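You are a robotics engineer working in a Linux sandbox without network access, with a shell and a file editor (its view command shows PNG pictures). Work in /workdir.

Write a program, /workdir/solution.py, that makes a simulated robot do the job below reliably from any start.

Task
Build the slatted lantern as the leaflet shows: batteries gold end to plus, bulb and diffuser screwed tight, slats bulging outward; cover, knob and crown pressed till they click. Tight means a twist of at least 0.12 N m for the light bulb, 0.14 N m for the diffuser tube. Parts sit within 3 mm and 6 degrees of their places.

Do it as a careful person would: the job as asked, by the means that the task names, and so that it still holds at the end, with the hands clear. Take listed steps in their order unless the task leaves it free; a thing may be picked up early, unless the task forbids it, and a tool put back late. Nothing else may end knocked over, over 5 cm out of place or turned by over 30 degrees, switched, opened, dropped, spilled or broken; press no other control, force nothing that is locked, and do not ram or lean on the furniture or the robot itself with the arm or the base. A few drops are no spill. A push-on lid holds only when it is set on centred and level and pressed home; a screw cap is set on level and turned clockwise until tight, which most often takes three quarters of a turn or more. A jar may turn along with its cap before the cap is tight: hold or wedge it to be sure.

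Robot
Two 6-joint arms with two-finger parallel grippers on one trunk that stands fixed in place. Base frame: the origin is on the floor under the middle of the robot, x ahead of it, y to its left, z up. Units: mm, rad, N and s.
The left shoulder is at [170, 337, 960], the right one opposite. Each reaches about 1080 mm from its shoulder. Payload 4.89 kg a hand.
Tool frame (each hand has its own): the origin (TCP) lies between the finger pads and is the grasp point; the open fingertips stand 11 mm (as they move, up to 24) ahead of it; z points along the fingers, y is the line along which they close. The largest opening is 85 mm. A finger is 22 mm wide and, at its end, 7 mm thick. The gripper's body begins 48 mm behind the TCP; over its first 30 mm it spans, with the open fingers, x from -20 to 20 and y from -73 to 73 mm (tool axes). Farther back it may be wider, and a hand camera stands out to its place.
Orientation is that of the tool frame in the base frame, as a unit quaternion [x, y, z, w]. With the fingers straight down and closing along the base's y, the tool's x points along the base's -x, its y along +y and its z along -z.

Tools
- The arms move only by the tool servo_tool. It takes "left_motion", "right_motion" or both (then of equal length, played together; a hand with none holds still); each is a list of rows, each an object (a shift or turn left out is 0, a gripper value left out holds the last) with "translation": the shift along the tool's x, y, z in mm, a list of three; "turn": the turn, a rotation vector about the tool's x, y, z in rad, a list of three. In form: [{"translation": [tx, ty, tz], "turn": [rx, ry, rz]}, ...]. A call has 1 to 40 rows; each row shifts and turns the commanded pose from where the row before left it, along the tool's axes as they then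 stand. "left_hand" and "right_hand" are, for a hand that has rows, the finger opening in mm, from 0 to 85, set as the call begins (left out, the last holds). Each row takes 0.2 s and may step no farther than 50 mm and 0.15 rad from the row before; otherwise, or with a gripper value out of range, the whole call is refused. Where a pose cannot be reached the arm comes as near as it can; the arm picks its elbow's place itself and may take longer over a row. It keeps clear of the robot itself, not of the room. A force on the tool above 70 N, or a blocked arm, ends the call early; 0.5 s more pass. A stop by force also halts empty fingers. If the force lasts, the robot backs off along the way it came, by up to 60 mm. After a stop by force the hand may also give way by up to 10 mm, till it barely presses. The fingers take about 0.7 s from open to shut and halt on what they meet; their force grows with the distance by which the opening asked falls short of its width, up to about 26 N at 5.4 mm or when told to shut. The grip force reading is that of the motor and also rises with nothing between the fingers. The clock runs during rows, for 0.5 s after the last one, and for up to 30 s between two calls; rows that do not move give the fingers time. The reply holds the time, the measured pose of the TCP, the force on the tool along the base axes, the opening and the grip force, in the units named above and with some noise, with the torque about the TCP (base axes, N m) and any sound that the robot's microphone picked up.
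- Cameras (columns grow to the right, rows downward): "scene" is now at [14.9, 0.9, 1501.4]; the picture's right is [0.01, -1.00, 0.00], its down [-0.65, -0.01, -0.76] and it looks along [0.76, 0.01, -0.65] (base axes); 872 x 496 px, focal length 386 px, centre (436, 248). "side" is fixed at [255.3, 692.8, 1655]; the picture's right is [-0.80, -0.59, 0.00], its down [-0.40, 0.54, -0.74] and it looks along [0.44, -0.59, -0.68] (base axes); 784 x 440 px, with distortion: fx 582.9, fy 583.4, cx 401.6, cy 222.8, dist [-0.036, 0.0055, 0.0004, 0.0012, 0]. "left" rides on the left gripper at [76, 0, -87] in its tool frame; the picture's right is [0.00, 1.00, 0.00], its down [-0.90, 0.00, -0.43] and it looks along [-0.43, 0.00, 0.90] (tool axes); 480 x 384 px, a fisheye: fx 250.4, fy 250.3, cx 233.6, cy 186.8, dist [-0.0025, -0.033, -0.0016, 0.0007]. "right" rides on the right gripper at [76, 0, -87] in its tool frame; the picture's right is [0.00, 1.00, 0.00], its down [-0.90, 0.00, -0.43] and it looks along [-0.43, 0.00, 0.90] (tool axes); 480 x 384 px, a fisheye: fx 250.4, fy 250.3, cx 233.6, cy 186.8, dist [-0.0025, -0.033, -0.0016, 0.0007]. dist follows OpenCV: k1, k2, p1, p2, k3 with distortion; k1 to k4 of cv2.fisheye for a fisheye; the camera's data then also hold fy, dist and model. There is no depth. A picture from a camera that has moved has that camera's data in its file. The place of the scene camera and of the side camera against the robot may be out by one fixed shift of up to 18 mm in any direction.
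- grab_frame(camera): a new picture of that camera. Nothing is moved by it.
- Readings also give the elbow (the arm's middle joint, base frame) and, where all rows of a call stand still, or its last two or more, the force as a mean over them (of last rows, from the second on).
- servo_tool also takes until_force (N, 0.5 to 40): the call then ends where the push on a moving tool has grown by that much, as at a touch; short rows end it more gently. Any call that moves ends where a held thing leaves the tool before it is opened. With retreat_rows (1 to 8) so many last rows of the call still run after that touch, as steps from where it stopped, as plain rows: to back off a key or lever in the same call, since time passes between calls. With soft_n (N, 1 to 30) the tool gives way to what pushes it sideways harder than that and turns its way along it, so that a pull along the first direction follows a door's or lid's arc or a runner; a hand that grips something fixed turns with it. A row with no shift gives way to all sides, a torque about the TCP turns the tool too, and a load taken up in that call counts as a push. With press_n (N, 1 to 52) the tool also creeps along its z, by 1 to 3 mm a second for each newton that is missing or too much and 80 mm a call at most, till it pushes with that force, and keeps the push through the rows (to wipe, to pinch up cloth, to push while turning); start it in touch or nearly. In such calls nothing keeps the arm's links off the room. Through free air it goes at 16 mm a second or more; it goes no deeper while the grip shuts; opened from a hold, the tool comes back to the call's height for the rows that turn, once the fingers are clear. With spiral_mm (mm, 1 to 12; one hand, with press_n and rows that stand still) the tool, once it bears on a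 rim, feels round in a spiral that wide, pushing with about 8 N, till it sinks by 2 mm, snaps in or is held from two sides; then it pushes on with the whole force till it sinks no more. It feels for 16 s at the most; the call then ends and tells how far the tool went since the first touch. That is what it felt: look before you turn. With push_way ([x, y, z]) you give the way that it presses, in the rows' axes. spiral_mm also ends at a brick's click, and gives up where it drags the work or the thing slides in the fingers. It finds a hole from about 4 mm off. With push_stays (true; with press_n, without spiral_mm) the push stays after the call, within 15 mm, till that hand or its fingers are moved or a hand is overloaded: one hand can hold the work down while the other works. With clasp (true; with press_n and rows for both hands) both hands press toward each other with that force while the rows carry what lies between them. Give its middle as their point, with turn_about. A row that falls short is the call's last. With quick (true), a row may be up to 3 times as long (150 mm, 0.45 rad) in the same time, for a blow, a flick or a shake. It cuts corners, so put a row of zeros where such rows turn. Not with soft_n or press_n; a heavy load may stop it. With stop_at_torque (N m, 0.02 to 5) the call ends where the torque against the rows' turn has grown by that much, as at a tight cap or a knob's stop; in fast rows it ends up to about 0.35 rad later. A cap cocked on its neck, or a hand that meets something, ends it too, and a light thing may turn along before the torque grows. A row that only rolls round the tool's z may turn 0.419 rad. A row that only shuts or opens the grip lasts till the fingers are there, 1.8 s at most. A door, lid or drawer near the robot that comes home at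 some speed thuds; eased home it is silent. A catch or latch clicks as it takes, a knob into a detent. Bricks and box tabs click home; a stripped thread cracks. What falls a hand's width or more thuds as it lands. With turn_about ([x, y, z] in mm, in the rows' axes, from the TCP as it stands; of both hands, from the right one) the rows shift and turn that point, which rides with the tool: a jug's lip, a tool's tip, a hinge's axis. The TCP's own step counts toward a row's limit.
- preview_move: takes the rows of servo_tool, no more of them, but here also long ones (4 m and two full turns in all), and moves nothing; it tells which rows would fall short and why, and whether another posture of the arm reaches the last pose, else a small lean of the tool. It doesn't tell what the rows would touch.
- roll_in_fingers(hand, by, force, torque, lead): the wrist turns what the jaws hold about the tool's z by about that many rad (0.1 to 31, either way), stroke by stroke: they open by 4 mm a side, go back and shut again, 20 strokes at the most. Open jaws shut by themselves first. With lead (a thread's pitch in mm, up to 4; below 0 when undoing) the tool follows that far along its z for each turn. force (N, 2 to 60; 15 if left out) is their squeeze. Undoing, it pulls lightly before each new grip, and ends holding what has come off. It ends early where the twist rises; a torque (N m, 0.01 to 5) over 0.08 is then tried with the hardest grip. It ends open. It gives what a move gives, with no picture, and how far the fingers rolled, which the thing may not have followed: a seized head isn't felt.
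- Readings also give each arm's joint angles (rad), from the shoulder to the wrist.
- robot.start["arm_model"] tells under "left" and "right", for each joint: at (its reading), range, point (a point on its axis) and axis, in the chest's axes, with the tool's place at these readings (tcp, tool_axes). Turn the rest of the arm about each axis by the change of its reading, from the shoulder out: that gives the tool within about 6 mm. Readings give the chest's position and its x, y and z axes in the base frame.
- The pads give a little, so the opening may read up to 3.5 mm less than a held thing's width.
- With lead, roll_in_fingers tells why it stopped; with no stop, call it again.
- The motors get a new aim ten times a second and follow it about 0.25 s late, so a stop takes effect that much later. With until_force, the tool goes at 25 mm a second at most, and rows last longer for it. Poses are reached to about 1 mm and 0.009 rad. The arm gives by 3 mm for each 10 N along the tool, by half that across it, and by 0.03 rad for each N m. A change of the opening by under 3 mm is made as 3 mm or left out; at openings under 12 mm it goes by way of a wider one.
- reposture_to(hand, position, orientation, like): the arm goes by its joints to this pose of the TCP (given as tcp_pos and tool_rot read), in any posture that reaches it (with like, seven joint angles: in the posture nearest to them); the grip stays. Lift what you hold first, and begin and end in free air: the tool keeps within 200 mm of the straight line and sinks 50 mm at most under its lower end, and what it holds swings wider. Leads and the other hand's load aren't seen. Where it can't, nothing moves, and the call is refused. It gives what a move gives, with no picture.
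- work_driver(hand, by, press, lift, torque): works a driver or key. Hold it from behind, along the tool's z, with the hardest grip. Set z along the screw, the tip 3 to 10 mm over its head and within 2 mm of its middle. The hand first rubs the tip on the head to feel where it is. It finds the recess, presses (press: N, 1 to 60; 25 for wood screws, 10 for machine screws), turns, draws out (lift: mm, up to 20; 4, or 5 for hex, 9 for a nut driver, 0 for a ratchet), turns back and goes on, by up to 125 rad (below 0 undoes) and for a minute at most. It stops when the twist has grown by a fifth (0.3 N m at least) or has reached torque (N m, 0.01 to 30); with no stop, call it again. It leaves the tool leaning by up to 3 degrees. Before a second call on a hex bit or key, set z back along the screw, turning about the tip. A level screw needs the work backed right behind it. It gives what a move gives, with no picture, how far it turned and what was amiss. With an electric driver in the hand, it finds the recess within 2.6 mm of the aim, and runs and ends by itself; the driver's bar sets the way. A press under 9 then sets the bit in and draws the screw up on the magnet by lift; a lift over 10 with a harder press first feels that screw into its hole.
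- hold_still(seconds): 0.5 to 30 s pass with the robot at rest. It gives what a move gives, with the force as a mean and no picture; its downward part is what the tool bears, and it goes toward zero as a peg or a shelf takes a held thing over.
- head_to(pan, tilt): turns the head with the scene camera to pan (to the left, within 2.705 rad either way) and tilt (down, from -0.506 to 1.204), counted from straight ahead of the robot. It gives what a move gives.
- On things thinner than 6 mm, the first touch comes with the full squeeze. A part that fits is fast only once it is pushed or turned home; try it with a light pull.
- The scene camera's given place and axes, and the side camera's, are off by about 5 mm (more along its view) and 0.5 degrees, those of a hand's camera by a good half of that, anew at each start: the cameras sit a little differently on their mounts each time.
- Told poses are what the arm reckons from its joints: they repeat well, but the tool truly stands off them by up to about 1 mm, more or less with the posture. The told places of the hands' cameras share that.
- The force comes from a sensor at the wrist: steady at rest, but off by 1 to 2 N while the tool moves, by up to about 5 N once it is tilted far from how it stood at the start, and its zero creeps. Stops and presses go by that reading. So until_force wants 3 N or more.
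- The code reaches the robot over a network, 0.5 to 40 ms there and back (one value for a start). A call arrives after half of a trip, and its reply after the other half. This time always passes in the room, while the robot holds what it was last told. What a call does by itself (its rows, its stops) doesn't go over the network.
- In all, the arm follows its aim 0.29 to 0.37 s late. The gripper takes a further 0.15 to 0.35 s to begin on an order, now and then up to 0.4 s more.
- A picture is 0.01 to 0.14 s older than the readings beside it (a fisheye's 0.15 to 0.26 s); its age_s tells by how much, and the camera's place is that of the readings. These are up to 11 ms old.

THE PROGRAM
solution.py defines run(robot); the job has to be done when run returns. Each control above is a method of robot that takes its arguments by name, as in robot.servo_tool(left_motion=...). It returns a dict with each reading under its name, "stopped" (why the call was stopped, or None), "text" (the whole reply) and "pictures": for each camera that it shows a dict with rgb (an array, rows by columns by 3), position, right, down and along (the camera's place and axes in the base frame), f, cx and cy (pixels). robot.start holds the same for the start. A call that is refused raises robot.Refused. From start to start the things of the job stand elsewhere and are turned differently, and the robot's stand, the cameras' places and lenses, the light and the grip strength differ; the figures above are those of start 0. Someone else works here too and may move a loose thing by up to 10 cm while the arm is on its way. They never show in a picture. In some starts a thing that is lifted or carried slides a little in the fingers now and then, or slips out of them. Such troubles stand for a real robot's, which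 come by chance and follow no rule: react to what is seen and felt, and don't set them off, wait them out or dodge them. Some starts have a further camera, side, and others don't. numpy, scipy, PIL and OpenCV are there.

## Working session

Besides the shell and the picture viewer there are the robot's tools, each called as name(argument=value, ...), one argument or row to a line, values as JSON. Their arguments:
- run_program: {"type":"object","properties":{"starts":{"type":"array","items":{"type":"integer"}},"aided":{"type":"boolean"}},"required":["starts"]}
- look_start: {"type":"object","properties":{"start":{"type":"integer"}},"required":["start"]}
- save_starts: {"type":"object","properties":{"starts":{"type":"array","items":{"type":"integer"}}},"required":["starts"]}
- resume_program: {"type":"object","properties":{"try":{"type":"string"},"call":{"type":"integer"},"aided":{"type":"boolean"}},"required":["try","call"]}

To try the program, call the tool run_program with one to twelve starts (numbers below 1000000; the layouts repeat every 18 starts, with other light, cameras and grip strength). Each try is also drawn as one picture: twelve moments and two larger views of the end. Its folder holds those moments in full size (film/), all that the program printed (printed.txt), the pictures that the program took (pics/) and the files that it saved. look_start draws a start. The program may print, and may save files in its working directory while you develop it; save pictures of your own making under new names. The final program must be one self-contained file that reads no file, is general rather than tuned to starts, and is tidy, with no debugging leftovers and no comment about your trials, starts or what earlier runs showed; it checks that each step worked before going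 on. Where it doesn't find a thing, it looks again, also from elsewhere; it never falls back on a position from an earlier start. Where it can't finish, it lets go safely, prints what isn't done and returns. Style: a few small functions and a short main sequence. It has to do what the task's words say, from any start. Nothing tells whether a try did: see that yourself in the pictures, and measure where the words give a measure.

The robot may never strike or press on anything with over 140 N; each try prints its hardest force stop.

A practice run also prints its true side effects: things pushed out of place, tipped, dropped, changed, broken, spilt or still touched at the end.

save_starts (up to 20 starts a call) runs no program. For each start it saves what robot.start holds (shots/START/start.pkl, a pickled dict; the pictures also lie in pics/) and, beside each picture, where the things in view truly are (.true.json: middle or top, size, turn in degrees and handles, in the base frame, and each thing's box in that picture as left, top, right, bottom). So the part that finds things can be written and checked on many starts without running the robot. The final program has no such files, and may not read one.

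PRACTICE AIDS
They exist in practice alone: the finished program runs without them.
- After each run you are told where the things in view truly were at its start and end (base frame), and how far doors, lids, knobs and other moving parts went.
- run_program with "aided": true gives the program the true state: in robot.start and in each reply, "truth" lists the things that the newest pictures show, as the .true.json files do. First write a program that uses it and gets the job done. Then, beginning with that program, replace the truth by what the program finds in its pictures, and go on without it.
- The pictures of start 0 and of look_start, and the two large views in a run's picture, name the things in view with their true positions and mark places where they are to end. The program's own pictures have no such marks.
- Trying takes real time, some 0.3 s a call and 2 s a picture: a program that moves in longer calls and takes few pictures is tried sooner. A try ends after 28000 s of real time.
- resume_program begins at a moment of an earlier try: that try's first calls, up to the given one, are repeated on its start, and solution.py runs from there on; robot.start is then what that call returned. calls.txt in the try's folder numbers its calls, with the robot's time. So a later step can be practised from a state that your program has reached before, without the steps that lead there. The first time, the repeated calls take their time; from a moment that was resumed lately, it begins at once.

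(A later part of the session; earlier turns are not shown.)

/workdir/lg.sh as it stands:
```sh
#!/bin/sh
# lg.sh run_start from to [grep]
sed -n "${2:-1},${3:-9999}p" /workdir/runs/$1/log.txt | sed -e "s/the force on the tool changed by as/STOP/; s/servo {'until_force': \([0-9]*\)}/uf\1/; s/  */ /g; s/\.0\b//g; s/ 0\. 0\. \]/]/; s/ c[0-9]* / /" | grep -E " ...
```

run_program(
  starts=[0,1,2,3,4,5,7,8,10,12],
  aided=true,
)

```text
start 0: the program ran to its end; ended at 1162 s after 646 calls; force stops 0; side effects: none; picture: runs/020_start0/film.png
truly, at the start (base frame, mm): lantern base middle [834.0, 59.0, 773.0], turned -91.0 degrees; pale slat middle [860.0, 382.0, 816.0], turned 180.0 degrees; dark slat middle [860.0, 253.0, 816.0], turned 180.0 degrees; pale slat middle [860.0, 341.0, 816.0], turned 180.0 degrees; dark slat middle [860.0, 209.0, 816.0], turned 180.0 degrees; pale slat middle [860.0, 297.0, 816.0], turned 180.0 degrees; dark slat middle [760.0, 383.0, 816.0], turned 180.0 degrees; pale slat middle [760.0, 295.0, 816.0], turned 180.0 degrees; dark slat middle [760.0, 341.0, 816.0], turned 180.0 degrees; pale slat middle [760.0, 209.0, 816.0], turned 180.0 degrees; dark slat middle [760.0, 251.0, 816.0], turned 180.0 degrees; reflector ring middle [797.0, -131.0, 750.0], turned -89.0 degrees; lantern battery middle [784.0, -315.0, 751.0], turned -89.0 degrees; lantern battery middle [734.0, -316.0, 751.0], turned -89.0 degrees; battery cover middle [739.0, -219.0, 754.0], turned -89.0 degrees; dimmer knob middle [734.0, -132.0, 752.0], turned -89.0 degrees
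truly, at the end (base frame, mm): lantern base middle [765.0, 57.0, 773.0], turned -88.0 degrees; pale slat middle [860.0, 384.0, 815.0], turned 180.0 degrees; dark slat middle [860.0, 257.0, 815.0], turned 180.0 degrees; pale slat middle [860.0, 340.0, 815.0], turned 180.0 degrees; dark slat middle [878.0, 162.0, 762.0], turned 13.0 degrees; pale slat middle [860.0, 296.0, 815.0], turned 180.0 degrees; dark slat middle [760.0, 384.0, 815.0], turned 180.0 degrees; pale slat middle [760.0, 296.0, 815.0], turned 180.0 degrees; dark slat middle [760.0, 340.0, 815.0], turned 180.0 degrees; pale slat middle [760.0, 208.0, 815.0], turned 180.0 degrees; dark slat middle [730.0, 56.0, 831.0], turned -179.0 degrees; reflector ring middle [794.0, 58.0, 794.0], turned -90.0 degrees; lantern battery middle [693.0, 84.0, 768.0], turned -89.0 degrees; lantern battery middle [675.0, 83.0, 768.0], turned -88.0 degrees; battery cover middle [684.0, 83.0, 770.0], turned 92.0 degrees; dimmer knob middle [757.0, -71.0, 753.0], turned 180.0 degrees
fit_battery: the battery slipped out of the fingers
fit_battery: the battery slipped out of the fingers
fit_cap: the knob slipped out of the fingers
fit_cap: the knob slipped out of the fingers
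fit_cap: the fingers did not close on the knob
fit_cap: the cover slipped out of the fingers
fit_slat: the slat slipped out of the fingers

start 1: the program ran to its end; ended at 1822 s after 1132 calls; force stops 0; side effects: none; picture: runs/020_start1/film.png
truly, at the start (base frame, mm): lantern base middle [730.0, -42.0, 773.0], turned -94.0 degrees; pale slat middle [779.0, 277.0, 816.0], turned 180.0 degrees; dark slat middle [779.0, 147.0, 816.0], turned -180.0 degrees; pale slat middle [779.0, 235.0, 816.0], turned -180.0 degrees; dark slat middle [779.0, 103.0, 816.0], turned -180.0 degrees; pale slat middle [779.0, 191.0, 816.0], turned -180.0 degrees; dark slat middle [679.0, 277.0, 816.0], turned 180.0 degrees; pale slat middle [679.0, 189.0, 816.0], turned 180.0 degrees; dark slat middle [679.0, 235.0, 816.0], turned -180.0 degrees; pale slat middle [679.0, 103.0, 816.0], turned -180.0 degrees; dark slat middle [679.0, 145.0, 816.0], turned 180.0 degrees; reflector ring middle [693.0, -230.0, 750.0], turned -90.0 degrees; lantern battery middle [679.0, -414.0, 751.0], turned -90.0 degrees; lantern battery middle [629.0, -414.0, 751.0], turned -90.0 degrees; battery cover middle [674.0, -304.0, 754.0], turned 38.0 degrees; dimmer knob middle [630.0, -230.0, 752.0], turned -90.0 degrees
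truly, at the end (base frame, mm): lantern base middle [724.0, -44.0, 773.0], turned -93.0 degrees; pale slat middle [779.0, 288.0, 815.0], turned 180.0 degrees; dark slat middle [633.0, 59.0, 749.0], turned -88.0 degrees; pale slat middle [779.0, 244.0, 815.0], turned 180.0 degrees; dark slat middle [761.0, 26.0, 778.0], turned -152.0 degrees; pale slat middle [779.0, 200.0, 815.0], turned 180.0 degrees; dark slat middle [679.0, 289.0, 815.0], turned 180.0 degrees; pale slat middle [679.0, 201.0, 815.0], turned 180.0 degrees; dark slat middle [679.0, 245.0, 815.0], turned 180.0 degrees; pale slat middle [676.0, 113.0, 815.0], turned -180.0 degrees; dark slat middle [679.0, 157.0, 815.0], turned 180.0 degrees; reflector ring middle [752.0, -45.0, 794.0], turned -91.0 degrees; lantern battery middle [679.0, -414.0, 751.0], turned -90.0 degrees; lantern battery middle [629.0, -414.0, 751.0], turned -90.0 degrees; battery cover middle [674.0, -304.0, 754.0], turned 38.0 degrees; dimmer knob middle [630.0, -230.0, 752.0], turned -90.0 degrees
fit_slat: the slat slipped out of the fingers
the fingers did not close on the slat
fit_slat: the slat is not where it was seen
the fingers did not close on the slat
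fit_slat: the slat is not where it was seen
fit_slat: the slat slipped out of the fingers
the fingers met something on the way to the slat
the fingers did not close on the slat
fit_slat: the slat is not where it was seen
the fingers met something on the way to the slat
the fingers met something on the way to the slat
the fingers met something on the way to the slat
the fingers met something on the way to the slat
the fingers met something on the way to the slat
fit_slat: the fallen slat cannot be gripped
fit_slat: the slat slipped out of the fingers
the fingers did not close on the slat
fit_slat: the slat is not where it was seen
fit_slat: the slat does not go onto its mount

start 2: the program ran to its end; ended at 2206 s after 1420 calls; force stops 0; side effects: none; picture: runs/020_start2/film.png
truly, at the start (base frame, mm): lantern base middle [746.0, -5.0, 773.0], turned -87.0 degrees; pale slat middle [771.0, 317.0, 816.0], turned 175.0 degrees; dark slat middle [759.0, 188.0, 816.0], turned 175.0 degrees; pale slat middle [767.0, 276.0, 816.0], turned 175.0 degrees; dark slat middle [755.0, 144.0, 816.0], turned 175.0 degrees; pale slat middle [763.0, 232.0, 816.0], turned 175.0 degrees; dark slat middle [672.0, 326.0, 816.0], turned 175.0 degrees; pale slat middle [664.0, 238.0, 816.0], turned 175.0 degrees; dark slat middle [668.0, 285.0, 816.0], turned 175.0 degrees; pale slat middle [656.0, 153.0, 816.0], turned 175.0 degrees; dark slat middle [660.0, 195.0, 816.0], turned 175.0 degrees; reflector ring middle [693.0, -180.0, 750.0], turned -90.0 degrees; lantern battery middle [679.0, -364.0, 751.0], turned -90.0 degrees; lantern battery middle [629.0, -364.0, 751.0], turned -90.0 degrees; battery cover middle [624.0, -246.0, 754.0], turned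 -88.0 degrees; dimmer knob middle [630.0, -180.0, 752.0], turned -90.0 degrees
truly, at the end (base frame, mm): lantern base middle [746.0, -5.0, 773.0], turned -87.0 degrees; pale slat middle [771.0, 318.0, 815.0], turned 175.0 degrees; dark slat middle [759.0, 187.0, 815.0], turned 175.0 degrees; pale slat middle [767.0, 275.0, 815.0], turned 175.0 degrees; dark slat middle [755.0, 143.0, 815.0], turned 175.0 degrees; pale slat middle [722.0, 31.0, 832.0], turned 146.0 degrees; dark slat middle [672.0, 327.0, 815.0], turned 175.0 degrees; pale slat middle [664.0, 240.0, 815.0], turned 175.0 degrees; dark slat middle [668.0, 284.0, 815.0], turned 175.0 degrees; pale slat middle [570.0, 152.0, 747.0], turned 96.0 degrees; dark slat middle [660.0, 200.0, 815.0], turned 175.0 degrees; reflector ring middle [774.0, -4.0, 794.0], turned -105.0 degrees; lantern battery middle [712.0, -360.0, 751.0], turned -89.0 degrees; lantern battery middle [664.0, -361.0, 751.0], turned -89.0 degrees; battery cover middle [655.0, -243.0, 754.0], turned -87.0 degrees; dimmer knob middle [648.0, -186.0, 752.0], turned -76.0 degrees
fit_ring: the ring is not where it was seen
fit_ring: the ring slipped out of the fingers
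fit_bulb: the bulb slipped out of the fingers
fit_bulb: the bulb is not where it was seen
fit_bulb: the bulb is not where it was seen
fit_tube: the tube slipped out of the fingers
the fingers did not close on the tube
fit_tube: the tube is not where it was seen
fit_tube: the tube is not where it was seen
fit_slat: the slat slipped out of the fingers
fit_slat: the slat does not go onto its mount

start 3: the program ran to its end; ended at 688 s after 398 calls; force stops 0; side effects: none; picture: runs/020_start3/film.png
truly, at the start (base frame, mm): lantern base middle [891.0, 52.0, 773.0], turned -93.0 degrees; pale slat middle [923.0, 373.0, 816.0], turned 178.0 degrees; dark slat middle [918.0, 244.0, 816.0], turned 178.0 degrees; pale slat middle [922.0, 332.0, 816.0], turned 178.0 degrees; dark slat middle [916.0, 200.0, 816.0], turned 178.0 degrees; pale slat middle [920.0, 288.0, 816.0], turned 178.0 degrees; dark slat middle [824.0, 378.0, 816.0], turned 178.0 degrees; pale slat middle [820.0, 290.0, 816.0], turned 178.0 degrees; dark slat middle [822.0, 336.0, 816.0], turned 178.0 degrees; pale slat middle [816.0, 204.0, 816.0], turned 178.0 degrees; dark slat middle [818.0, 246.0, 816.0], turned 178.0 degrees; reflector ring middle [843.0, -130.0, 750.0], turned -90.0 degrees; lantern battery middle [829.0, -314.0, 751.0], turned -90.0 degrees; lantern battery middle [779.0, -314.0, 751.0], turned -90.0 degrees; battery cover middle [830.0, -205.0, 754.0], turned 87.0 degrees; dimmer knob middle [780.0, -130.0, 752.0], turned -90.0 degrees
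truly, at the end (base frame, mm): lantern base middle [773.0, 50.0, 773.0], turned -85.0 degrees; pale slat middle [924.0, 373.0, 815.0], turned 178.0 degrees; dark slat middle [918.0, 247.0, 816.0], turned 178.0 degrees; pale slat middle [922.0, 329.0, 815.0], turned 178.0 degrees; dark slat middle [915.0, 206.0, 803.0], turned 177.0 degrees; pale slat middle [920.0, 279.0, 815.0], turned 178.0 degrees; dark slat middle [824.0, 377.0, 815.0], turned 177.0 degrees; pale slat middle [820.0, 289.0, 815.0], turned 177.0 degrees; dark slat middle [861.0, 214.0, 751.0], turned 174.0 degrees; pale slat middle [816.0, 201.0, 815.0], turned 177.0 degrees; dark slat middle [815.0, 114.0, 831.0], turned 77.0 degrees; reflector ring middle [801.0, 53.0, 794.0], turned -92.0 degrees; lantern battery middle [829.0, -314.0, 751.0], turned -90.0 degrees; lantern battery middle [779.0, -314.0, 751.0], turned -90.0 degrees; battery cover middle [830.0, -205.0, 754.0], turned 87.0 degrees; dimmer knob middle [780.0, -130.0, 752.0], turned -90.0 degrees
fit_slat: the slat slipped out of the fingers
fit_slat: the fingers did not close on the slat
fit_slat: the fingers met something on the way to the slat
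fit_slat: the fingers met something on the way to the slat
fit_slat: the slat slipped out of the fingers
fit_slat: the slat is not where it was seen
fit_slat: the fingers met something on the way to the slat

start 4: the program ran to its end; ended at 1088 s after 588 calls; force stops 0; side effects: sl slat on the floor; picture: runs/020_start4/film.png
truly, at the start (base frame, mm): lantern base middle [844.0, 10.0, 773.0], turned -86.0 degrees; pale slat middle [879.0, 327.0, 816.0], turned 180.0 degrees; dark slat middle [879.0, 197.0, 816.0], turned -180.0 degrees; pale slat middle [879.0, 285.0, 816.0], turned -180.0 degrees; dark slat middle [879.0, 153.0, 816.0], turned -180.0 degrees; pale slat middle [879.0, 241.0, 816.0], turned -180.0 degrees; dark slat middle [779.0, 327.0, 816.0], turned 180.0 degrees; pale slat middle [779.0, 239.0, 816.0], turned 180.0 degrees; dark slat middle [779.0, 285.0, 816.0], turned -180.0 degrees; pale slat middle [779.0, 153.0, 816.0], turned -180.0 degrees; dark slat middle [779.0, 195.0, 816.0], turned 180.0 degrees; reflector ring middle [795.0, -188.0, 750.0], turned -90.0 degrees; lantern battery middle [782.0, -372.0, 751.0], turned -90.0 degrees; lantern battery middle [732.0, -372.0, 751.0], turned -90.0 degrees; battery cover middle [772.0, -278.0, 754.0], turned 146.0 degrees; dimmer knob middle [732.0, -188.0, 752.0], turned -90.0 degrees
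truly, at the end (base frame, mm): lantern base middle [763.0, 10.0, 773.0], turned -91.0 degrees; pale slat middle [879.0, 327.0, 815.0], turned -180.0 degrees; dark slat middle [879.0, 195.0, 815.0], turned -180.0 degrees; pale slat middle [879.0, 283.0, 815.0], turned -180.0 degrees; dark slat middle [879.0, 151.0, 815.0], turned -180.0 degrees; pale slat middle [879.0, 239.0, 815.0], turned -180.0 degrees; dark slat middle [779.0, 327.0, 815.0], turned -180.0 degrees; pale slat middle [739.0, -26.0, 832.0], turned -145.0 degrees; dark slat middle [779.0, 283.0, 815.0], turned -180.0 degrees; pale slat middle [421.0, 142.0, 2.0], turned -1.0 degrees; dark slat middle [779.0, 195.0, 815.0], turned -180.0 degrees; lantern battery middle [691.0, 39.0, 768.0], turned -91.0 degrees; lantern battery middle [673.0, 40.0, 768.0], turned -90.0 degrees; battery cover middle [813.0, -117.0, 750.0], turned 178.0 degrees; dimmer knob middle [681.0, -39.0, 769.0], turned 0.0 degrees; light bulb middle [862.0, -187.0, 779.0], turned -90.0 degrees
fit_battery: the battery slipped out of the fingers
fit_battery: the battery slipped out of the fingers
fit_cap: the knob slipped out of the fingers
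fit_cap: the cover slipped out of the fingers
fit_cap: the cover is not where it was seen
fit_cap: the cover is not where it was seen
fit_slat: the slat slipped out of the fingers
fit_slat: the slat is not where it was seen

start 5: the program ran to its end; ended at 943 s after 551 calls; force stops 0; side effects: none; picture: runs/020_start5/film.png
truly, at the start (base frame, mm): lantern base middle [784.0, -6.0, 773.0], turned 90.0 degrees; pale slat middle [836.0, 327.0, 816.0], turned -175.0 degrees; dark slat middle [848.0, 198.0, 816.0], turned -175.0 degrees; pale slat middle [840.0, 286.0, 816.0], turned -175.0 degrees; dark slat middle [852.0, 155.0, 816.0], turned -175.0 degrees; pale slat middle [844.0, 242.0, 816.0], turned -175.0 degrees; dark slat middle [737.0, 318.0, 816.0], turned -175.0 degrees; pale slat middle [744.0, 231.0, 816.0], turned -175.0 degrees; dark slat middle [740.0, 277.0, 816.0], turned -175.0 degrees; pale slat middle [752.0, 146.0, 816.0], turned -175.0 degrees; dark slat middle [748.0, 187.0, 816.0], turned -175.0 degrees; reflector ring middle [793.0, -180.0, 750.0], turned -90.0 degrees; lantern battery middle [779.0, -364.0, 751.0], turned -90.0 degrees; lantern battery middle [729.0, -364.0, 751.0], turned -90.0 degrees; battery cover middle [735.0, -268.0, 754.0], turned -90.0 degrees; dimmer knob middle [730.0, -180.0, 752.0], turned -90.0 degrees
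truly, at the end (base frame, mm): lantern base middle [779.0, -6.0, 773.0], turned 90.0 degrees; pale slat middle [836.0, 329.0, 815.0], turned -175.0 degrees; dark slat middle [848.0, 197.0, 815.0], turned -175.0 degrees; pale slat middle [840.0, 285.0, 815.0], turned -175.0 degrees; dark slat middle [851.0, 153.0, 815.0], turned -175.0 degrees; pale slat middle [844.0, 241.0, 815.0], turned -175.0 degrees; dark slat middle [736.0, 320.0, 815.0], turned -175.0 degrees; pale slat middle [744.0, 232.0, 815.0], turned -175.0 degrees; dark slat middle [740.0, 276.0, 815.0], turned -175.0 degrees; pale slat middle [770.0, 54.0, 831.0], turned 72.0 degrees; dark slat middle [748.0, 188.0, 815.0], turned -175.0 degrees; reflector ring middle [765.0, -112.0, 746.0], turned -75.0 degrees; lantern battery middle [779.0, -364.0, 751.0], turned -90.0 degrees; lantern battery middle [729.0, -364.0, 751.0], turned -90.0 degrees; battery cover middle [735.0, -268.0, 754.0], turned -90.0 degrees; dimmer knob middle [730.0, -180.0, 752.0], turned -90.0 degrees
fit_ring: the ring slipped out of the fingers
fit_ring: the base is not to be seen
fit_ring: the ring is not where it was seen
fit_bulb: the bulb slipped out of the fingers
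the fingers met something on the way to the bulb
the fingers met something on the way to the bulb
the fingers met something on the way to the bulb
fit_bulb: the fallen bulb cannot be gripped
the fingers met something on the way to the bulb
the fingers met something on the way to the bulb
fit_bulb: the bulb is not where it was seen
fit_tube: the tube slipped out of the fingers
fit_tube: the tube does not meet its mount
fit_tube: the tube does not meet its mount
fit_slat: the slat slipped out of the fingers

start 7: the program ran to its end; ended at 848 s after 460 calls; force stops 0; side effects: none; picture: runs/020_start7/film.png
truly, at the start (base frame, mm): lantern base middle [782.0, 62.0, 773.0], turned -89.0 degrees; pale slat middle [855.0, 380.0, 816.0], turned -180.0 degrees; dark slat middle [856.0, 250.0, 816.0], turned -180.0 degrees; pale slat middle [855.0, 338.0, 816.0], turned -180.0 degrees; dark slat middle [856.0, 206.0, 816.0], turned -180.0 degrees; pale slat middle [856.0, 294.0, 816.0], turned -180.0 degrees; dark slat middle [755.0, 379.0, 816.0], turned -180.0 degrees; pale slat middle [756.0, 291.0, 816.0], turned -180.0 degrees; dark slat middle [755.0, 338.0, 816.0], turned -180.0 degrees; pale slat middle [756.0, 206.0, 816.0], turned -180.0 degrees; dark slat middle [756.0, 247.0, 816.0], turned -180.0 degrees; reflector ring middle [793.0, -130.0, 750.0], turned -90.0 degrees; lantern battery middle [779.0, -314.0, 751.0], turned -90.0 degrees; lantern battery middle [729.0, -314.0, 751.0], turned -90.0 degrees; battery cover middle [775.0, -201.0, 754.0], turned -7.0 degrees; dimmer knob middle [730.0, -130.0, 752.0], turned -90.0 degrees
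truly, at the end (base frame, mm): lantern base middle [764.0, 62.0, 773.0], turned -89.0 degrees; pale slat middle [856.0, 376.0, 815.0], turned 179.0 degrees; dark slat middle [810.0, 123.0, 831.0], turned 73.0 degrees; pale slat middle [856.0, 332.0, 815.0], turned 180.0 degrees; dark slat middle [844.0, 27.0, 831.0], turned -35.0 degrees; pale slat middle [856.0, 292.0, 815.0], turned 179.0 degrees; dark slat middle [756.0, 376.0, 815.0], turned 180.0 degrees; pale slat middle [756.0, 288.0, 815.0], turned 179.0 degrees; dark slat middle [756.0, 332.0, 815.0], turned 180.0 degrees; pale slat middle [730.0, 164.0, 757.0], turned 116.0 degrees; dark slat middle [739.0, 163.0, 765.0], turned 151.0 degrees; reflector ring middle [792.0, 63.0, 794.0], turned -91.0 degrees; lantern battery middle [779.0, -314.0, 751.0], turned -90.0 degrees; lantern battery middle [729.0, -314.0, 751.0], turned -90.0 degrees; battery cover middle [775.0, -201.0, 754.0], turned -6.0 degrees; dimmer knob middle [730.0, -130.0, 752.0], turned -90.0 degrees
fit_slat: the slat slipped out of the fingers
the fingers did not close on the slat
fit_slat: the slat is not where it was seen
the fingers did not close on the slat
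fit_slat: the slat is not where it was seen
fit_slat: the slat slipped out of the fingers
fit_slat: the slat slipped out of the fingers
fit_slat: the slat is not where it was seen

start 8: the program ran to its end; ended at 1107 s after 689 calls; force stops 0; side effects: none; picture: runs/020_start8/film.png
truly, at the start (base frame, mm): lantern base middle [800.0, 1.0, 773.0], turned -86.0 degrees; pale slat middle [864.0, 322.0, 816.0], turned 174.0 degrees; dark slat middle [851.0, 194.0, 816.0], turned 174.0 degrees; pale slat middle [859.0, 281.0, 816.0], turned 174.0 degrees; dark slat middle [847.0, 150.0, 816.0], turned 174.0 degrees; pale slat middle [855.0, 238.0, 816.0], turned 174.0 degrees; dark slat middle [764.0, 332.0, 816.0], turned 174.0 degrees; pale slat middle [755.0, 245.0, 816.0], turned 174.0 degrees; dark slat middle [760.0, 291.0, 816.0], turned 174.0 degrees; pale slat middle [747.0, 160.0, 816.0], turned 174.0 degrees; dark slat middle [751.0, 201.0, 816.0], turned 174.0 degrees; reflector ring middle [800.0, -182.0, 750.0], turned -89.0 degrees; lantern battery middle [789.0, -366.0, 751.0], turned -89.0 degrees; lantern battery middle [739.0, -367.0, 751.0], turned -89.0 degrees; battery cover middle [765.0, -259.0, 754.0], turned -14.0 degrees; dimmer knob middle [737.0, -183.0, 752.0], turned -89.0 degrees
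truly, at the end (base frame, mm): lantern base middle [757.0, -5.0, 773.0], turned -90.0 degrees; pale slat middle [863.0, 320.0, 815.0], turned 175.0 degrees; dark slat middle [749.0, 130.0, 767.0], turned -45.0 degrees; pale slat middle [859.0, 276.0, 815.0], turned 175.0 degrees; dark slat middle [998.0, 25.0, 742.0], turned 9.0 degrees; pale slat middle [856.0, 237.0, 815.0], turned 175.0 degrees; dark slat middle [764.0, 329.0, 815.0], turned 175.0 degrees; pale slat middle [756.0, 247.0, 815.0], turned 175.0 degrees; dark slat middle [760.0, 286.0, 815.0], turned 175.0 degrees; pale slat middle [742.0, 156.0, 815.0], turned 175.0 degrees; dark slat middle [785.0, 137.0, 763.0], turned -177.0 degrees; reflector ring middle [785.0, -5.0, 794.0], turned -91.0 degrees; lantern battery middle [789.0, -366.0, 751.0], turned -89.0 degrees; lantern battery middle [739.0, -367.0, 751.0], turned -89.0 degrees; battery cover middle [765.0, -259.0, 754.0], turned -14.0 degrees; dimmer knob middle [737.0, -183.0, 752.0], turned -89.0 degrees
fit_slat: the slat slipped out of the fingers
fit_slat: the slat slipped out of the fingers
the fingers met something on the way to the slat
the fingers met something on the way to the slat
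the fingers met something on the way to the slat
the fingers met something on the way to the slat
fit_slat: the left hand was stopped: stopped in row 3 (left hand): the arm was blocked (forearm on something outside); the commanded pose is now the measured one
fit_slat: the slat slipped out of the fingers
the fingers met something on the way to the slat
the fingers met something on the way to the slat
the fingers met something on the way to the slat
the fingers met something on the way to the slat
the fingers met something on the way to the slat
fit_slat: the fallen slat cannot be gripped
the fingers met something on the way to the slat
the fingers met something on the way to the slat
the fingers met something on the way to the slat
the fingers met something on the way to the slat
fit_slat: the left hand was stopped: stopped in row 7 (left hand): the arm was blocked (forearm on something outside); the commanded pose is now the measured one
fit_slat: the slat slipped out of the fingers
the fingers met something on the way to the slat
the fingers met something on the way to the slat
the fingers met something on the way to the slat
the fingers met something on the way to the slat
the fingers met something on the way to the slat
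fit_slat: the fallen slat cannot be gripped
the fingers met something on the way to the slat
the fingers met something on the way to the slat
the fingers met something on the way to the slat
fit_slat: the left arm cannot reach [1003.   -5.  753.]

start 10: the program ran to its end; ended at 1298 s after 707 calls; force stops 0; side effects: none; picture: runs/020_start10/film.png
truly, at the start (base frame, mm): lantern base middle [814.0, 60.0, 773.0], turned -91.0 degrees; pale slat middle [845.0, 394.0, 816.0], turned -172.0 degrees; dark slat middle [862.0, 266.0, 816.0], turned -172.0 degrees; pale slat middle [850.0, 353.0, 816.0], turned -172.0 degrees; dark slat middle [868.0, 222.0, 816.0], turned -172.0 degrees; pale slat middle [856.0, 309.0, 816.0], turned -172.0 degrees; dark slat middle [746.0, 380.0, 816.0], turned -172.0 degrees; pale slat middle [758.0, 293.0, 816.0], turned -172.0 degrees; dark slat middle [751.0, 339.0, 816.0], turned -172.0 degrees; pale slat middle [769.0, 208.0, 816.0], turned -172.0 degrees; dark slat middle [764.0, 249.0, 816.0], turned -172.0 degrees; reflector ring middle [792.0, -130.0, 750.0], turned -90.0 degrees; lantern battery middle [778.0, -314.0, 751.0], turned -90.0 degrees; lantern battery middle [728.0, -314.0, 751.0], turned -90.0 degrees; battery cover middle [734.0, -218.0, 754.0], turned -90.0 degrees; dimmer knob middle [729.0, -130.0, 752.0], turned -90.0 degrees
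truly, at the end (base frame, mm): lantern base middle [768.0, 58.0, 773.0], turned -90.0 degrees; pale slat middle [844.0, 395.0, 815.0], turned -172.0 degrees; dark slat middle [863.0, 264.0, 815.0], turned -172.0 degrees; pale slat middle [850.0, 351.0, 815.0], turned -172.0 degrees; dark slat middle [847.0, 151.0, 768.0], turned -179.0 degrees; pale slat middle [856.0, 308.0, 815.0], turned -172.0 degrees; dark slat middle [745.0, 381.0, 815.0], turned -172.0 degrees; pale slat middle [757.0, 294.0, 815.0], turned -172.0 degrees; dark slat middle [751.0, 338.0, 815.0], turned -172.0 degrees; pale slat middle [770.0, 207.0, 815.0], turned -172.0 degrees; dark slat middle [746.0, 21.0, 831.0], turned -143.0 degrees; reflector ring middle [796.0, 57.0, 794.0], turned -91.0 degrees; lantern battery middle [696.0, 86.0, 768.0], turned -89.0 degrees; lantern battery middle [678.0, 86.0, 768.0], turned -88.0 degrees; battery cover middle [687.0, 85.0, 770.0], turned -90.0 degrees; dimmer knob middle [688.0, 7.0, 769.0], turned -1.0 degrees
fit_battery: the battery slipped out of the fingers
fit_battery: the battery slipped out of the fingers
fit_cap: the knob slipped out of the fingers
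the fingers met something on the way to the knob
the fingers met something on the way to the knob
the fingers met something on the way to the knob
the fingers met something on the way to the knob
fit_cap: the cover slipped out of the fingers
fit_slat: the slat slipped out of the fingers

start 12: the program ran to its end; ended at 964 s after 492 calls; force stops 0; side effects: none; picture: runs/020_start12/film.png
truly, at the start (base frame, mm): lantern base middle [841.0, 60.0, 773.0], turned -87.0 degrees; pale slat middle [875.0, 383.0, 816.0], turned 173.0 degrees; dark slat middle [860.0, 254.0, 816.0], turned 173.0 degrees; pale slat middle [870.0, 342.0, 816.0], turned 173.0 degrees; dark slat middle [855.0, 211.0, 816.0], turned 173.0 degrees; pale slat middle [865.0, 298.0, 816.0], turned 173.0 degrees; dark slat middle [776.0, 394.0, 816.0], turned 173.0 degrees; pale slat middle [766.0, 307.0, 816.0], turned 173.0 degrees; dark slat middle [771.0, 353.0, 816.0], turned 173.0 degrees; pale slat middle [756.0, 222.0, 816.0], turned 173.0 degrees; dark slat middle [761.0, 263.0, 816.0], turned 173.0 degrees; reflector ring middle [793.0, -130.0, 750.0], turned -90.0 degrees; lantern battery middle [779.0, -314.0, 751.0], turned -90.0 degrees; lantern battery middle [729.0, -314.0, 751.0], turned -90.0 degrees; battery cover middle [743.0, -236.0, 754.0], turned -173.0 degrees; dimmer knob middle [730.0, -130.0, 752.0], turned -90.0 degrees
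truly, at the end (base frame, mm): lantern base middle [767.0, 59.0, 773.0], turned -86.0 degrees; pale slat middle [875.0, 384.0, 815.0], turned 173.0 degrees; dark slat middle [860.0, 253.0, 815.0], turned 173.0 degrees; pale slat middle [870.0, 341.0, 815.0], turned 173.0 degrees; dark slat middle [855.0, 210.0, 815.0], turned 173.0 degrees; pale slat middle [865.0, 297.0, 815.0], turned 173.0 degrees; dark slat middle [776.0, 396.0, 815.0], turned 173.0 degrees; pale slat middle [817.0, 3.0, 832.0], turned -68.0 degrees; dark slat middle [771.0, 353.0, 815.0], turned 173.0 degrees; pale slat middle [845.0, 78.0, 779.0], turned 166.0 degrees; dark slat middle [761.0, 265.0, 815.0], turned 173.0 degrees; reflector ring middle [795.0, 62.0, 794.0], turned -88.0 degrees; lantern battery middle [779.0, -314.0, 751.0], turned -90.0 degrees; lantern battery middle [729.0, -314.0, 751.0], turned -90.0 degrees; battery cover middle [743.0, -236.0, 754.0], turned -173.0 degrees; dimmer knob middle [730.0, -130.0, 752.0], turned -90.0 degrees
fit_ring: the ring is not where it was seen
fit_ring: the ring slipped out of the fingers
fit_bulb: the bulb slipped out of the fingers
fit_tube: the tube slipped out of the fingers
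fit_slat: the slat slipped out of the fingers
```

```bash
cd /workdir; for s in 0 1 3 7; do echo "== $s"; ./lg.sh 020_start$s 1 9999 'DROP|!!|fallen|close|RETR|DONE fit_s|handed|NOT in|thud' | sed 's/fit_slat: //; s/the fingers //; s/ 6\.2[789]/ 0./; s/-0\./0./g' | awk '/DROPPED slat/{f=1} f' | cut -c1-150; done
```

```text
== 0
[1046s p94] DROPPED slat near [835.9 175.1 946. ]
[1047s p94] !! the slat slipped out of the fingers
[1066s p100] fallen slat 0.22 [916.02 322.36 727.55] tilt 90 true [860, 340, 815] y180 t0
[1084s p103] RETRIEVED False
[1158s p107] DONE fit_slat dark 3.141592653589793
== 1
[340s p31] DROPPED slat near [818.6 12.5 946.8]
[342s p31] !! the slat slipped out of the fingers
[361s p37] fallen slat 0.85 [787.37 27.36 779.03] tilt 69 true [787, 26, 776] y-174 t68
[390s p39] close left hold [-9. 10. 95.] off [0.1 0.29 -8.68 0. 0.01 0. ] w 29.3 0 hand [799.6 11.8 804.3 -1.5 0.4 0.4]
[390s p39] !! did not close on the slat
[404s p41] !! the slat is not where it was seen
[425s p47] fallen slat 0.81 [774.41 26.73 780.21] tilt 76 true [773, 26, 778] y-176 t76
[456s p49] close left hold [-9. 10. 95.] off [ 0.62 0.11 -14.11 0. 0. 0. ] w 29.3 0 hand [784.3 9. 808.6 -1.5 0.3 0.3]
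[456s p49] !! did not close on the slat
[466s p51] !! the slat is not where it was seen
[466s p51] !! GAVE UP fit_slat did not work
[489s p53] DROPPED slat near [737.6 52.5 947. ]
[491s p53] !! the slat slipped out of the fingers
[509s p59] fallen slat 0.76 [635.37 77.52 756.16] tilt 86 true [634, 76, 754] y-93 t90
[545s p61] close left hold [ -9. -10. 95.] off [ 2.25 -3.21 -39.61 0. 0. 0. ] w 29.3 39.3 hand [612.2 87.9 805.8 -3.2 0.2 0. ]
[545s p61] !! met something on the way to the slat
[569s p63] close left hold [-10. -10. 66.] off [ 0.9 1.75 -13.81 0. 0. 0.01] w 31 0 hand [638.8 81. 780.1 -3.2 0.1 0. ]
[569s p63] !! did not close on the slat
[584s p65] !! the slat is not where it was seen
[607s p71] fallen slat 0.75 [634.95 61.18 755.62] tilt 87 true [634, 60, 754] y-92 t90
[637s p73] close left hold [ -9. -10. 95.] off [ 1.56 0.35 -22.72 0. 0. 0. ] w 29.3 39.9 hand [612.3 58.7 787.2 -3.2 0.1 0. ]
[637s p73] !! met something on the way to the slat
[659s p75] close left hold [-10. -10. 80.] off [ 0.54 -1.96 -21.91 0.] w 30.9 39.9 hand [625.8 57.7 785.5 -3.2 0.1 0. ]
[659s p75] !! met something on the way to the slat
[685s p77] close left hold [-10. -10. 66.] off [ 0.8 0.09 -20.83 0. 0. 0.01] w 31 39.9 hand [639.5 59.3 785.3 -3.2 0. 0. ]
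[685s p77] !! met something on the way to the slat
[712s p79] close left hold [ -9. -10. 25.] off [ 0.92 1.85 -22.15 0. 0. 0. ] w 27.6 36.8 hand [680.4 58.8 786.9 -3.2 0.1 0. ]
[712s p79] !! met something on the way to the slat
[732s p81] close left hold [-10. -10. 40.] off [ 0.83 0.41 -28.58 0. 0. 0. ] w 30 39.9 hand [662. 55.7 787.7 -3.2 0.1 0. ]
[732s p81] !! met something on the way to the slat
[735s p81] !! the fallen slat cannot be gripped
[735s p81] !! GAVE UP fit_slat did not work
[769s p83] servo {} [700.4 86.8 946.9] F [0.1 0.7 0.2] Tz 0.03 w 16.8 thud 
[770s p83] DROPPED slat near [700.3 87. 947. ]
[771s p83] !! the slat slipped out of the fingers
[790s p89] fallen slat 0.82 [606.25 180.41 748.51] tilt 95 true [606, 180, 747] y-167 t94
[823s p91] close left hold [ -9. -10. 95.] off [ 0.12 2.34 -14.12 0.] w 29.3 0 hand [598.7 205. 769.9 1.8 0. 0.2]
[823s p91] !! did not close on the slat
[837s p93] !! the slat is not where it was seen
[858s p99] fallen slat 0.72 [595.19 177.74 743.38] tilt 91 true [594, 176, 742] y-168 t90
[891s p101] close left hold [-10. -10. 66.] off [ 0.11 0.75 -11.22 0. 0. 0.01] w 31 30.4 hand [596.8 172.2 766.3 1.8 0. 0.1]
[922s p101] close right hold [10. 0. 21.] off [0.2 0.48 0.43 0. 0. 0. ] w 5 5.2 hand [ 639.5 0.5 1067.5 0. 0.8 0. ]
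[927s p101] handed [2.1 0.9 0.4] true [689, 19, 1047] y99 t95
[947s p101] close left hold [ 0. 0. 129.] off [0.17 0.05 0.54 0. 0.01 0. ] w 4.8 4.8 hand [ 640.3 0.9 1070.3 -1.6 0.8 0. ]
[951s p101] handed [-2.4 1.5 1.4] true [641, -29, 1016] y90 t50
[956s p101] RETRIEVED True
[1175s p103] NOT in 6.1
[1382s p105] NOT in 6
[1591s p107] NOT in 6.5
[1792s p109] NOT in 6.4
[1793s p109] !! the slat does not go onto its mount
[1793s p109] !! GAVE UP fit_slat did not work
== 3
[344s p31] DROPPED slat near [901.5 174.9 943.9]
[346s p31] !! the slat slipped out of the fingers
[365s p37] fallen slat 0.3 [941.93 225.11 759.95] tilt 91 true [915, 207, 804] y177 t35
[384s p40] RETRIEVED False
[462s p44] DONE fit_slat dark 1.2566370614359172
[490s p46] !! did not close on the slat
[529s p53] !! met something on the way to the slat
[568s p60] !! met something on the way to the slat
[568s p60] !! GAVE UP fit_slat did not work
[596s p62] DROPPED slat near [883.8 230.3 944.3]
[597s p62] !! the slat slipped out of the fingers
[617s p68] fallen slat 0.35 [855.33 56.13 768. ] tilt 96 true [815, 114, 831] y77 t0
[636s p71] RETRIEVED False
[643s p73] !! the slat is not where it was seen
[680s p80] !! met something on the way to the slat
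[680s p80] !! GAVE UP fit_slat did not work
== 7
[342s p31] DROPPED slat near [824.6 147. 945.9]
[343s p31] !! the slat slipped out of the fingers
[363s p37] fallen slat 0.94 [736.59 151.01 764.44] tilt 75 true [736, 150, 763] y134 t77
[399s p39] close left hold [-9. 10. 95.] off [ 0.83 2.46 -16.74 0.] w 29.3 0 hand [723.4 140.8 796.1 -2.4 0.1 0.2]
[399s p39] !! did not close on the slat
[413s p41] !! the slat is not where it was seen
[436s p47] fallen slat 0.96 [731.57 158.12 761.88] tilt 78 true [732, 157, 761] y128 t79
[470s p49] close left hold [-10. 10. 80.] off [ 0.74 1. -12.97 0. 0. 0. ] w 30.9 0 hand [723.5 163.5 785.4 -2.5 0.4 0.1]
[470s p49] !! did not close on the slat
[486s p51] !! the slat is not where it was seen
[486s p51] !! GAVE UP fit_slat did not work
[522s p53] DROPPED slat near [876.6 75.8 945.3]
[523s p53] !! the slat slipped out of the fingers
[543s p59] fallen slat 0.61 [919.97 94.22 741.95] tilt 91 true [921, 93, 742] y-175 t90
[570s p61] close left hold [-10. 10. 40.] off [ 0.97 0.24 -12.57 0. 0.01 0. ] w 30 30.7 hand [919.1 123.7 764.2 -1.5 0. 0. ]
[599s p61] close right hold [-10. 0. 86.] off [ 0.16 0.18 0.83 0. 0. 0. ] w 5 5 hand [ 640. 0.5 1070.8 0. 0.8 0. ]
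[604s p61] handed [-1.3 0.9 2.7] true [626, 0, 1070] y-89 t90
[624s p61] close left hold [ 0. 0. 129.] off [0.03 0.28 0.48 0. 0. 0. ] w 4.8 5 hand [ 640. 0.3 1069.4 1.6 0.8 0. ]
[629s p61] handed [-1.3 2.7 0.6] true [640, -48, 1036] y-90 t45
[634s p61] RETRIEVED True
[685s p63] DONE fit_slat dark 5.654866776461628
[715s p65] DROPPED slat near [812.7 155.7 945.7]
[716s p65] !! the slat slipped out of the fingers
[736s p71] fallen slat 0.24 [796.16 376.97 751.09] tilt 85 true [756, 377, 815] y180 t0
[753s p74] RETRIEVED False
[758s p75] !! the slat is not where it was seen
[844s p84] DONE fit_slat dark 1.2566370614359172
```

```bash
cd /workdir && for s in 2 4 5 10 12; do echo "== $s"; ./lg.sh 020_start$s 1 9999 'DROP|!!|fallen|close|RETR|DONE fit|NOT in|thud' | grep -v "slipped\|battery" | sed 's/fit_[a-z]*: //; s/the fingers //; s/ 6\.2[789]/ 0./; s/-0\./0./g; s/\[[0-9]*s /[/; s/\(\.[0-9]\)[0-9]*/\1/g; s/ on the way to the.*//' | cut -c1-125; done
```

```text
== 2
[p21] !! the ring is not where it was seen
[p28] DROPPED ring near [753. -39. 851.9]
[p34] fallen ring 0.9 [741.0 -62.8 783.2] tilt 2 true [741, -63, 782] y-94 t0
[p36] close right hold [ 0. 0. 24.] off [ 0.6 0.0 0.1 0.] w 46.8 46.7 hand [740. -63.5 800.4 0.5 0. 0. ]
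[p36] RETRIEVED False
[p40] DONE fit_ring
[p42] DROPPED bulb near [ 745.7 -115.9 839.8]
[p48] fallen bulb 0.5 [ 763.7 -121.9 754.5] tilt 78 
[p50] !! the bulb is not where it was seen
[p56] fallen bulb 0.6 [949.4 3.0 769.9] tilt 75 
[p58] !! the bulb is not where it was seen
[p58] !! GAVE UP fit_bulb did not work
[p60] DROPPED tube near [ 783.4 -138.5 907.4]
[p66] fallen tube 0.6 [ 618.8 -211.4 760.2] tilt 96 
[p68] close right hold [0. 10. 20.] off [-1.3 0.3 0. 0. 0. 0. ] w 56.2 3.2 hand [ 619.7 -163. 768.3 -1.5 0. 0. ]
[p68] !! did not close on the tube
[p70] !! the tube is not where it was seen
[p76] fallen tube 0.6 [ 584.9 -221.6 785.5 ] tilt 83 
[p78] !! the tube is not where it was seen
[p78] !! GAVE UP fit_tube did not work
[p80] DROPPED slat near [682.6 123.3 945.7]
[p86] fallen slat 0.9 [656.9 112.1 766.6] tilt 81 true [656, 113, 767] y178 t83
[p88] close left hold [-9. 10. 95.] off [0.7 1.3 1.1 0. 0. 0. ] w 29.3 29.4 hand [655.4 89.4 779.7 -1.6 0.1 0. ]
[p88] close right hold [-10. 0. 51.] off [0.2 0.3 0.6 0. 0. 0. ] w 5 4.8 hand [ 640.6 0.2 1069.9 0. 0.8 0. ]
[p88] close left hold [ 0. 0. 129.] off [0.3 0.1 0.9 0. 0. 0. ] w 4.8 5.1 hand [ 639.5 0.2 1069. 1.6 0.8 0. ]
[p88] RETRIEVED True
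[p90] NOT in 6
[p92] NOT in 6.6
[p94] NOT in 7
[p96] NOT in 6.2
[p96] !! the slat does not go onto its mount
[p96] servo {} [667.3 151.7 889.6] F [ 0. 0.4 0.5] Tz 0.0 w 12.8 thud 
[p102] fallen slat 0.2 [800.4 352.5 781.7] tilt 96 true [771, 318, 815] y175 t0
[p105] RETRIEVED False
[p109] DONE fit_slat pale 2.5
== 4
[p29] close right hold [0. -6. 26.] off [0.5 1.2 0.8 0. 0. 0. ] w 48 48.8 hand [ 799.3 -181.7 781.3 0. 0. 0. ]
[p29] RETRIEVED False
[p43] close right hold [10. 0. 26.] off [0.1 0.7 0.2 0. 0. 0. ] w 13.9 13.9 hand [ 803.1 -238.4 771. 2.2 0. 0. ]
[p43] RETRIEVED False
[p49] DROPPED knob near [ 778.2 -124. 794.6]
[p55] fallen knob 0.5 [ 735.5 -186.2 752.0] tilt 4 true [735, -186, 752] y-89 t0
[p55] RETRIEVED False
[p59] DONE fit_cap knob
[p61] DROPPED cover near [823.7 -91. 827.3]
[p67] fallen cover 0.7 [ 813.2 -122.6 756.9] tilt 18 true [813, -122, 756] y-177 t18
[p69] !! the cover is not where it was seen
[p75] fallen cover 0.7 [ 813.5 -122.5 756.4] tilt 19 true [813, -122, 756] y-177 t18
[p77] !! the cover is not where it was seen
[p77] !! GAVE UP fit_cap did not work
[p83] DONE fit_ring
[p87] DONE fit_tube
[p89] servo {} [724.2 1.7 945.4] F [0.2 0.5 1. ] Tz 0.0 w 16.8 thud 
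[p89] servo {} [724.3 1.7 945.7] F [0.5 0.8 1. ] Tz 0.0 w 16.8 thud, thud 
[p89] DROPPED slat near [724.3 1.7 945.7]
[p95] fallen slat 0.3 [910.2 354.5 777.4] tilt 85 true [879, 328, 815] y-180 t0
[p98] RETRIEVED False
[p100] !! the slat is not where it was seen
[p109] DONE fit_slat pale 3.7
== 5
[p21] DROPPED ring near [794.9 -97. 820.3]
[p27] fallen ring 0.9 [ 795.6 -117.1 752.4] tilt 17 true [796, -118, 753] y-90 t18
[p27] RETRIEVED False
[p36] !! the base is not to be seen
[p43] !! the ring is not where it was seen
[p43] !! GAVE UP fit_ring did not work
[p45] DROPPED bulb near [ 808.5 -109.9 853.9]
[p51] fallen bulb 0.7 [ 855.5 -114.2 754.0] tilt 76 
[p53] close right hold [0. 10. 53.] off [ 2.5 0.4 -38.8 -6.2 0. 0. ] w 34.7 45.1 hand [ 848.9 -111.1 805.3 2.6 0.1 0.1]
[p53] !! met something
[p55] close right hold [-3. 10. 53.] off [ 0.2 0.4 -23.3 -6.2 0.0 0.0] w 34.8 45.1 hand [ 847.7 -100.3 789.5 2.6 0.1 0.2]
[p55] !! met something
[p57] close right hold [ 3. 10. 53.] off [ 3.3 0.2 -38.6 -6.2 0. 0.0] w 34.8 45.1 hand [ 838.8 -122.2 802.7 2.5 0.3 0.1]
[p57] !! met something
[p57] !! the fallen bulb cannot be gripped
[p63] fallen bulb 0.7 [ 856.0 -114.2 753.6 ] tilt 77 
[p65] close right hold [0. 10. 53.] off [ 1.4 0.4 -40.1 -6.2 0. 0. ] w 34.7 45.1 hand [ 849.4 -109.9 806.6 2.6 0.1 0.2]
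[p65] !! met something
[p67] close right hold [-3. 10. 53.] off [ -2.3 1.9 -22.2 -6.2 0.1 0.1] w 34.8 45.1 hand [847.4 -98.9 788.4 2.6 0.1 0.2]
[p67] !! met something
[p69] !! the bulb is not where it was seen
[p69] !! GAVE UP fit_bulb did not work
[p71] DROPPED tube near [ 822.8 -100.3 922.4]
[p77] fallen tube 0.9 [ 787.8 -139.5 781.8] tilt 97 
[p79] close right hold [ 0. 10. 105.] off [ 0.3 0.1 0.6 0.] w 56.2 55.3 hand [ 822.6 -118.6 786.1 0.5 0.1 0.1]
[p79] close left hold [10. 0. 60.] off [ 0.1 0.3 0.5 0. 0. 0.0] w 56.2 55.3 hand [ 640. 0.3 1069.5 0. 0.8 0. ]
[p79] close right hold [ 0. 0. 110.] off [ 0.0 0.8 1.2 0. 0. 0. ] w 56.2 55.3 hand [ 639.9 0.1 1069.1 1.6 0.8 0. ]
[p79] RETRIEVED True
[p81] !! the tube does not meet its mount
[p87] fallen tube 0.6 [ 820.7 -109.3 740.0] tilt 91 
[p87] RETRIEVED False
[p91] !! the tube does not meet its mount
[p91] !! GAVE UP fit_tube did not work
[p93] DROPPED slat near [777.6 50.8 944.6]
[p99] fallen slat 0.9 [783.8 47.5 779.7] tilt 92 true [783, 49, 779] y-175 t90
[p101] close left hold [-9. 10. 25.] off [ 0.6 0.1 0.7 0.] w 27.6 27.3 hand [781.3 94.6 791. -1.5 0. 0. ]
[p101] close right hold [-10. 0. 69.] off [0.5 0.2 1.2 0. 0. 0. ] w 5 4.9 hand [ 640.8 0.3 1067.4 0. 0.8 0. ]
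[p101] close left hold [ 0. 0. 129.] off [ 0.3 0.0 0.7 0. 0. 0. ] w 4.8 4.9 hand [ 639.9 0.9 1070.1 1.6 0.8 0. ]
[p101] RETRIEVED True
[p103] DONE fit_slat pale 4.3
== 10
[p29] close right hold [0. -6. 26.] off [ 0.3 0.2 0.7 0. 0. 0. ] w 48 49.2 hand [748.4 5.4 786.7 0.2 0.1 0. ]
[p29] RETRIEVED False
[p43] close right hold [-20. 0. 26.] off [0.2 0.1 0.2 0. 0.0 0. ] w 13.9 14.1 hand [ 761.5 -304.8 770. -1.6 0. 0. ]
[p43] RETRIEVED False
[p49] DROPPED knob near [749.7 -42.4 805.5]
[p55] fallen knob 0.8 [749.2 -67.9 748.0] tilt 5 true [749, -66, 748] y-91 t0
[p57] close right hold [ 0. 0. 26.] off [ 0.2 0.9 -10.2 0. 0. 0. ] w 24.9 35.1 hand [746.6 -66.8 776.3 0.5 0. 0.1]
[p57] !! met something
[p59] close right hold [ 0. 0. 26.] off [ 0.1 0.1 -12.0 0. 0. 0. ] w 24.9 35.1 hand [747.2 -67.5 777.6 0. 0. 0.1]
[p59] !! met something
[p61] close right hold [ 0. 0. 26.] off [ 0.6 0.0 -10.2 0.] w 24.9 35.1 hand [747.1 -68. 776.3 1.1 0. 0.1]
[p61] !! met something
[p63] close right hold [ 0. 0. 26.] off [ 0.8 0.7 -10.9 0. 0. 0. ] w 24.9 35.1 hand [747.7 -68.1 776.9 0.5 0. 0.1]
[p63] !! met something
[p65] close right hold [ 0. 0. 26.] off [ 0.2 0.2 0.6 0. 0. 0. ] w 24.9 24.9 hand [747.8 -67.3 765.5 1.6 0. 0. ]
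[p65] RETRIEVED False
[p69] DONE fit_cap knob
[p71] DROPPED cover near [733.6 87. 826.7]
[p77] fallen cover 0.7 [772.1 40.8 780.2] tilt 15 true [771, 42, 785] y-84 t38
[p79] close right hold [0. -6. 27.] off [0.5 0.4 0.2 0.] w 65 64.8 hand [766.9 38.1 801. 0.1 0.1 0.6]
[p79] RETRIEVED False
[p83] DONE fit_cap cover
[p89] DONE fit_ring
[p93] DONE fit_tube
[p95] DROPPED slat near [807.7 152.3 943.7]
[p101] fallen slat 0.2 [787.9 444.1 736.3] tilt 96 true [844, 395, 815] y-172 t0
[p104] RETRIEVED False
[p108] DONE fit_slat dark 3.7
== 12
[p23] !! the ring is not where it was seen
[p30] DROPPED ring near [ 798.5 -105.6 793.1]
[p36] fallen ring 0.9 [ 822.0 -173.6 751.2] tilt 0 true [821, -174, 750] y-87 t0
[p36] RETRIEVED False
[p40] DONE fit_ring
[p42] DROPPED bulb near [812.6 24.4 879.2]
[p48] fallen bulb 0.7 [825.7 -50.0 756. ] tilt 83 
[p50] close right hold [0. 10. 53.] off [ 0.7 0.2 0.7 0. 0. 0. ] w 34.7 34.4 hand [826.8 -65.6 770. -1.4 0.2 0.1]
[p50] close left hold [10. 0. 7.] off [ 0.2 0.3 1.4 0. 0. 0. ] w 11.8 13.7 hand [ 639.6 0.4 1068.4 0. 0.8 0. ]
[p50] close right hold [ 0. 0. 48.] off [0.6 0.5 -1.3 0. 0. 0. ] w 34.4 34 hand [ 640. -1.3 1071.7 1.6 0.8 0. ]
[p50] RETRIEVED True
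[p52] DONE fit_bulb
[p54] DROPPED tube near [848.1 -83.4 895.7]
[p60] fallen tube 0.9 [908.5 -14.1 769.0] tilt 91 
[p62] close right hold [-3. 10. 20.] off [ 0.3 -1.0 0.2 0.0 0.0 0.0] w 56.2 56 hand [880.7 -48.6 778.5 0.8 0.2 0.1]
[p62] close left hold [10. 3. 65.] off [0.5 0.5 1.2 0. 0. 0. ] w 56.1 56 hand [ 640.4 0.4 1068.4 0.1 0.8 0. ]
[p62] close right hold [ 0. 0. 110.] off [ 0.2 -1.3 0.6 0. 0. 0. ] w 56.2 56 hand [ 639.2 0.1 1069.1 1.6 0.8 0. ]
[p62] RETRIEVED True
[p64] DONE fit_tube
[p66] DROPPED slat near [879.2 87.6 945.6]
[p72] fallen slat 0.3 [916.1 423.3 771.3] tilt 85 true [875, 384, 815] y173 t0
[p75] RETRIEVED False
[p79] DONE fit_slat pale 5.0
```

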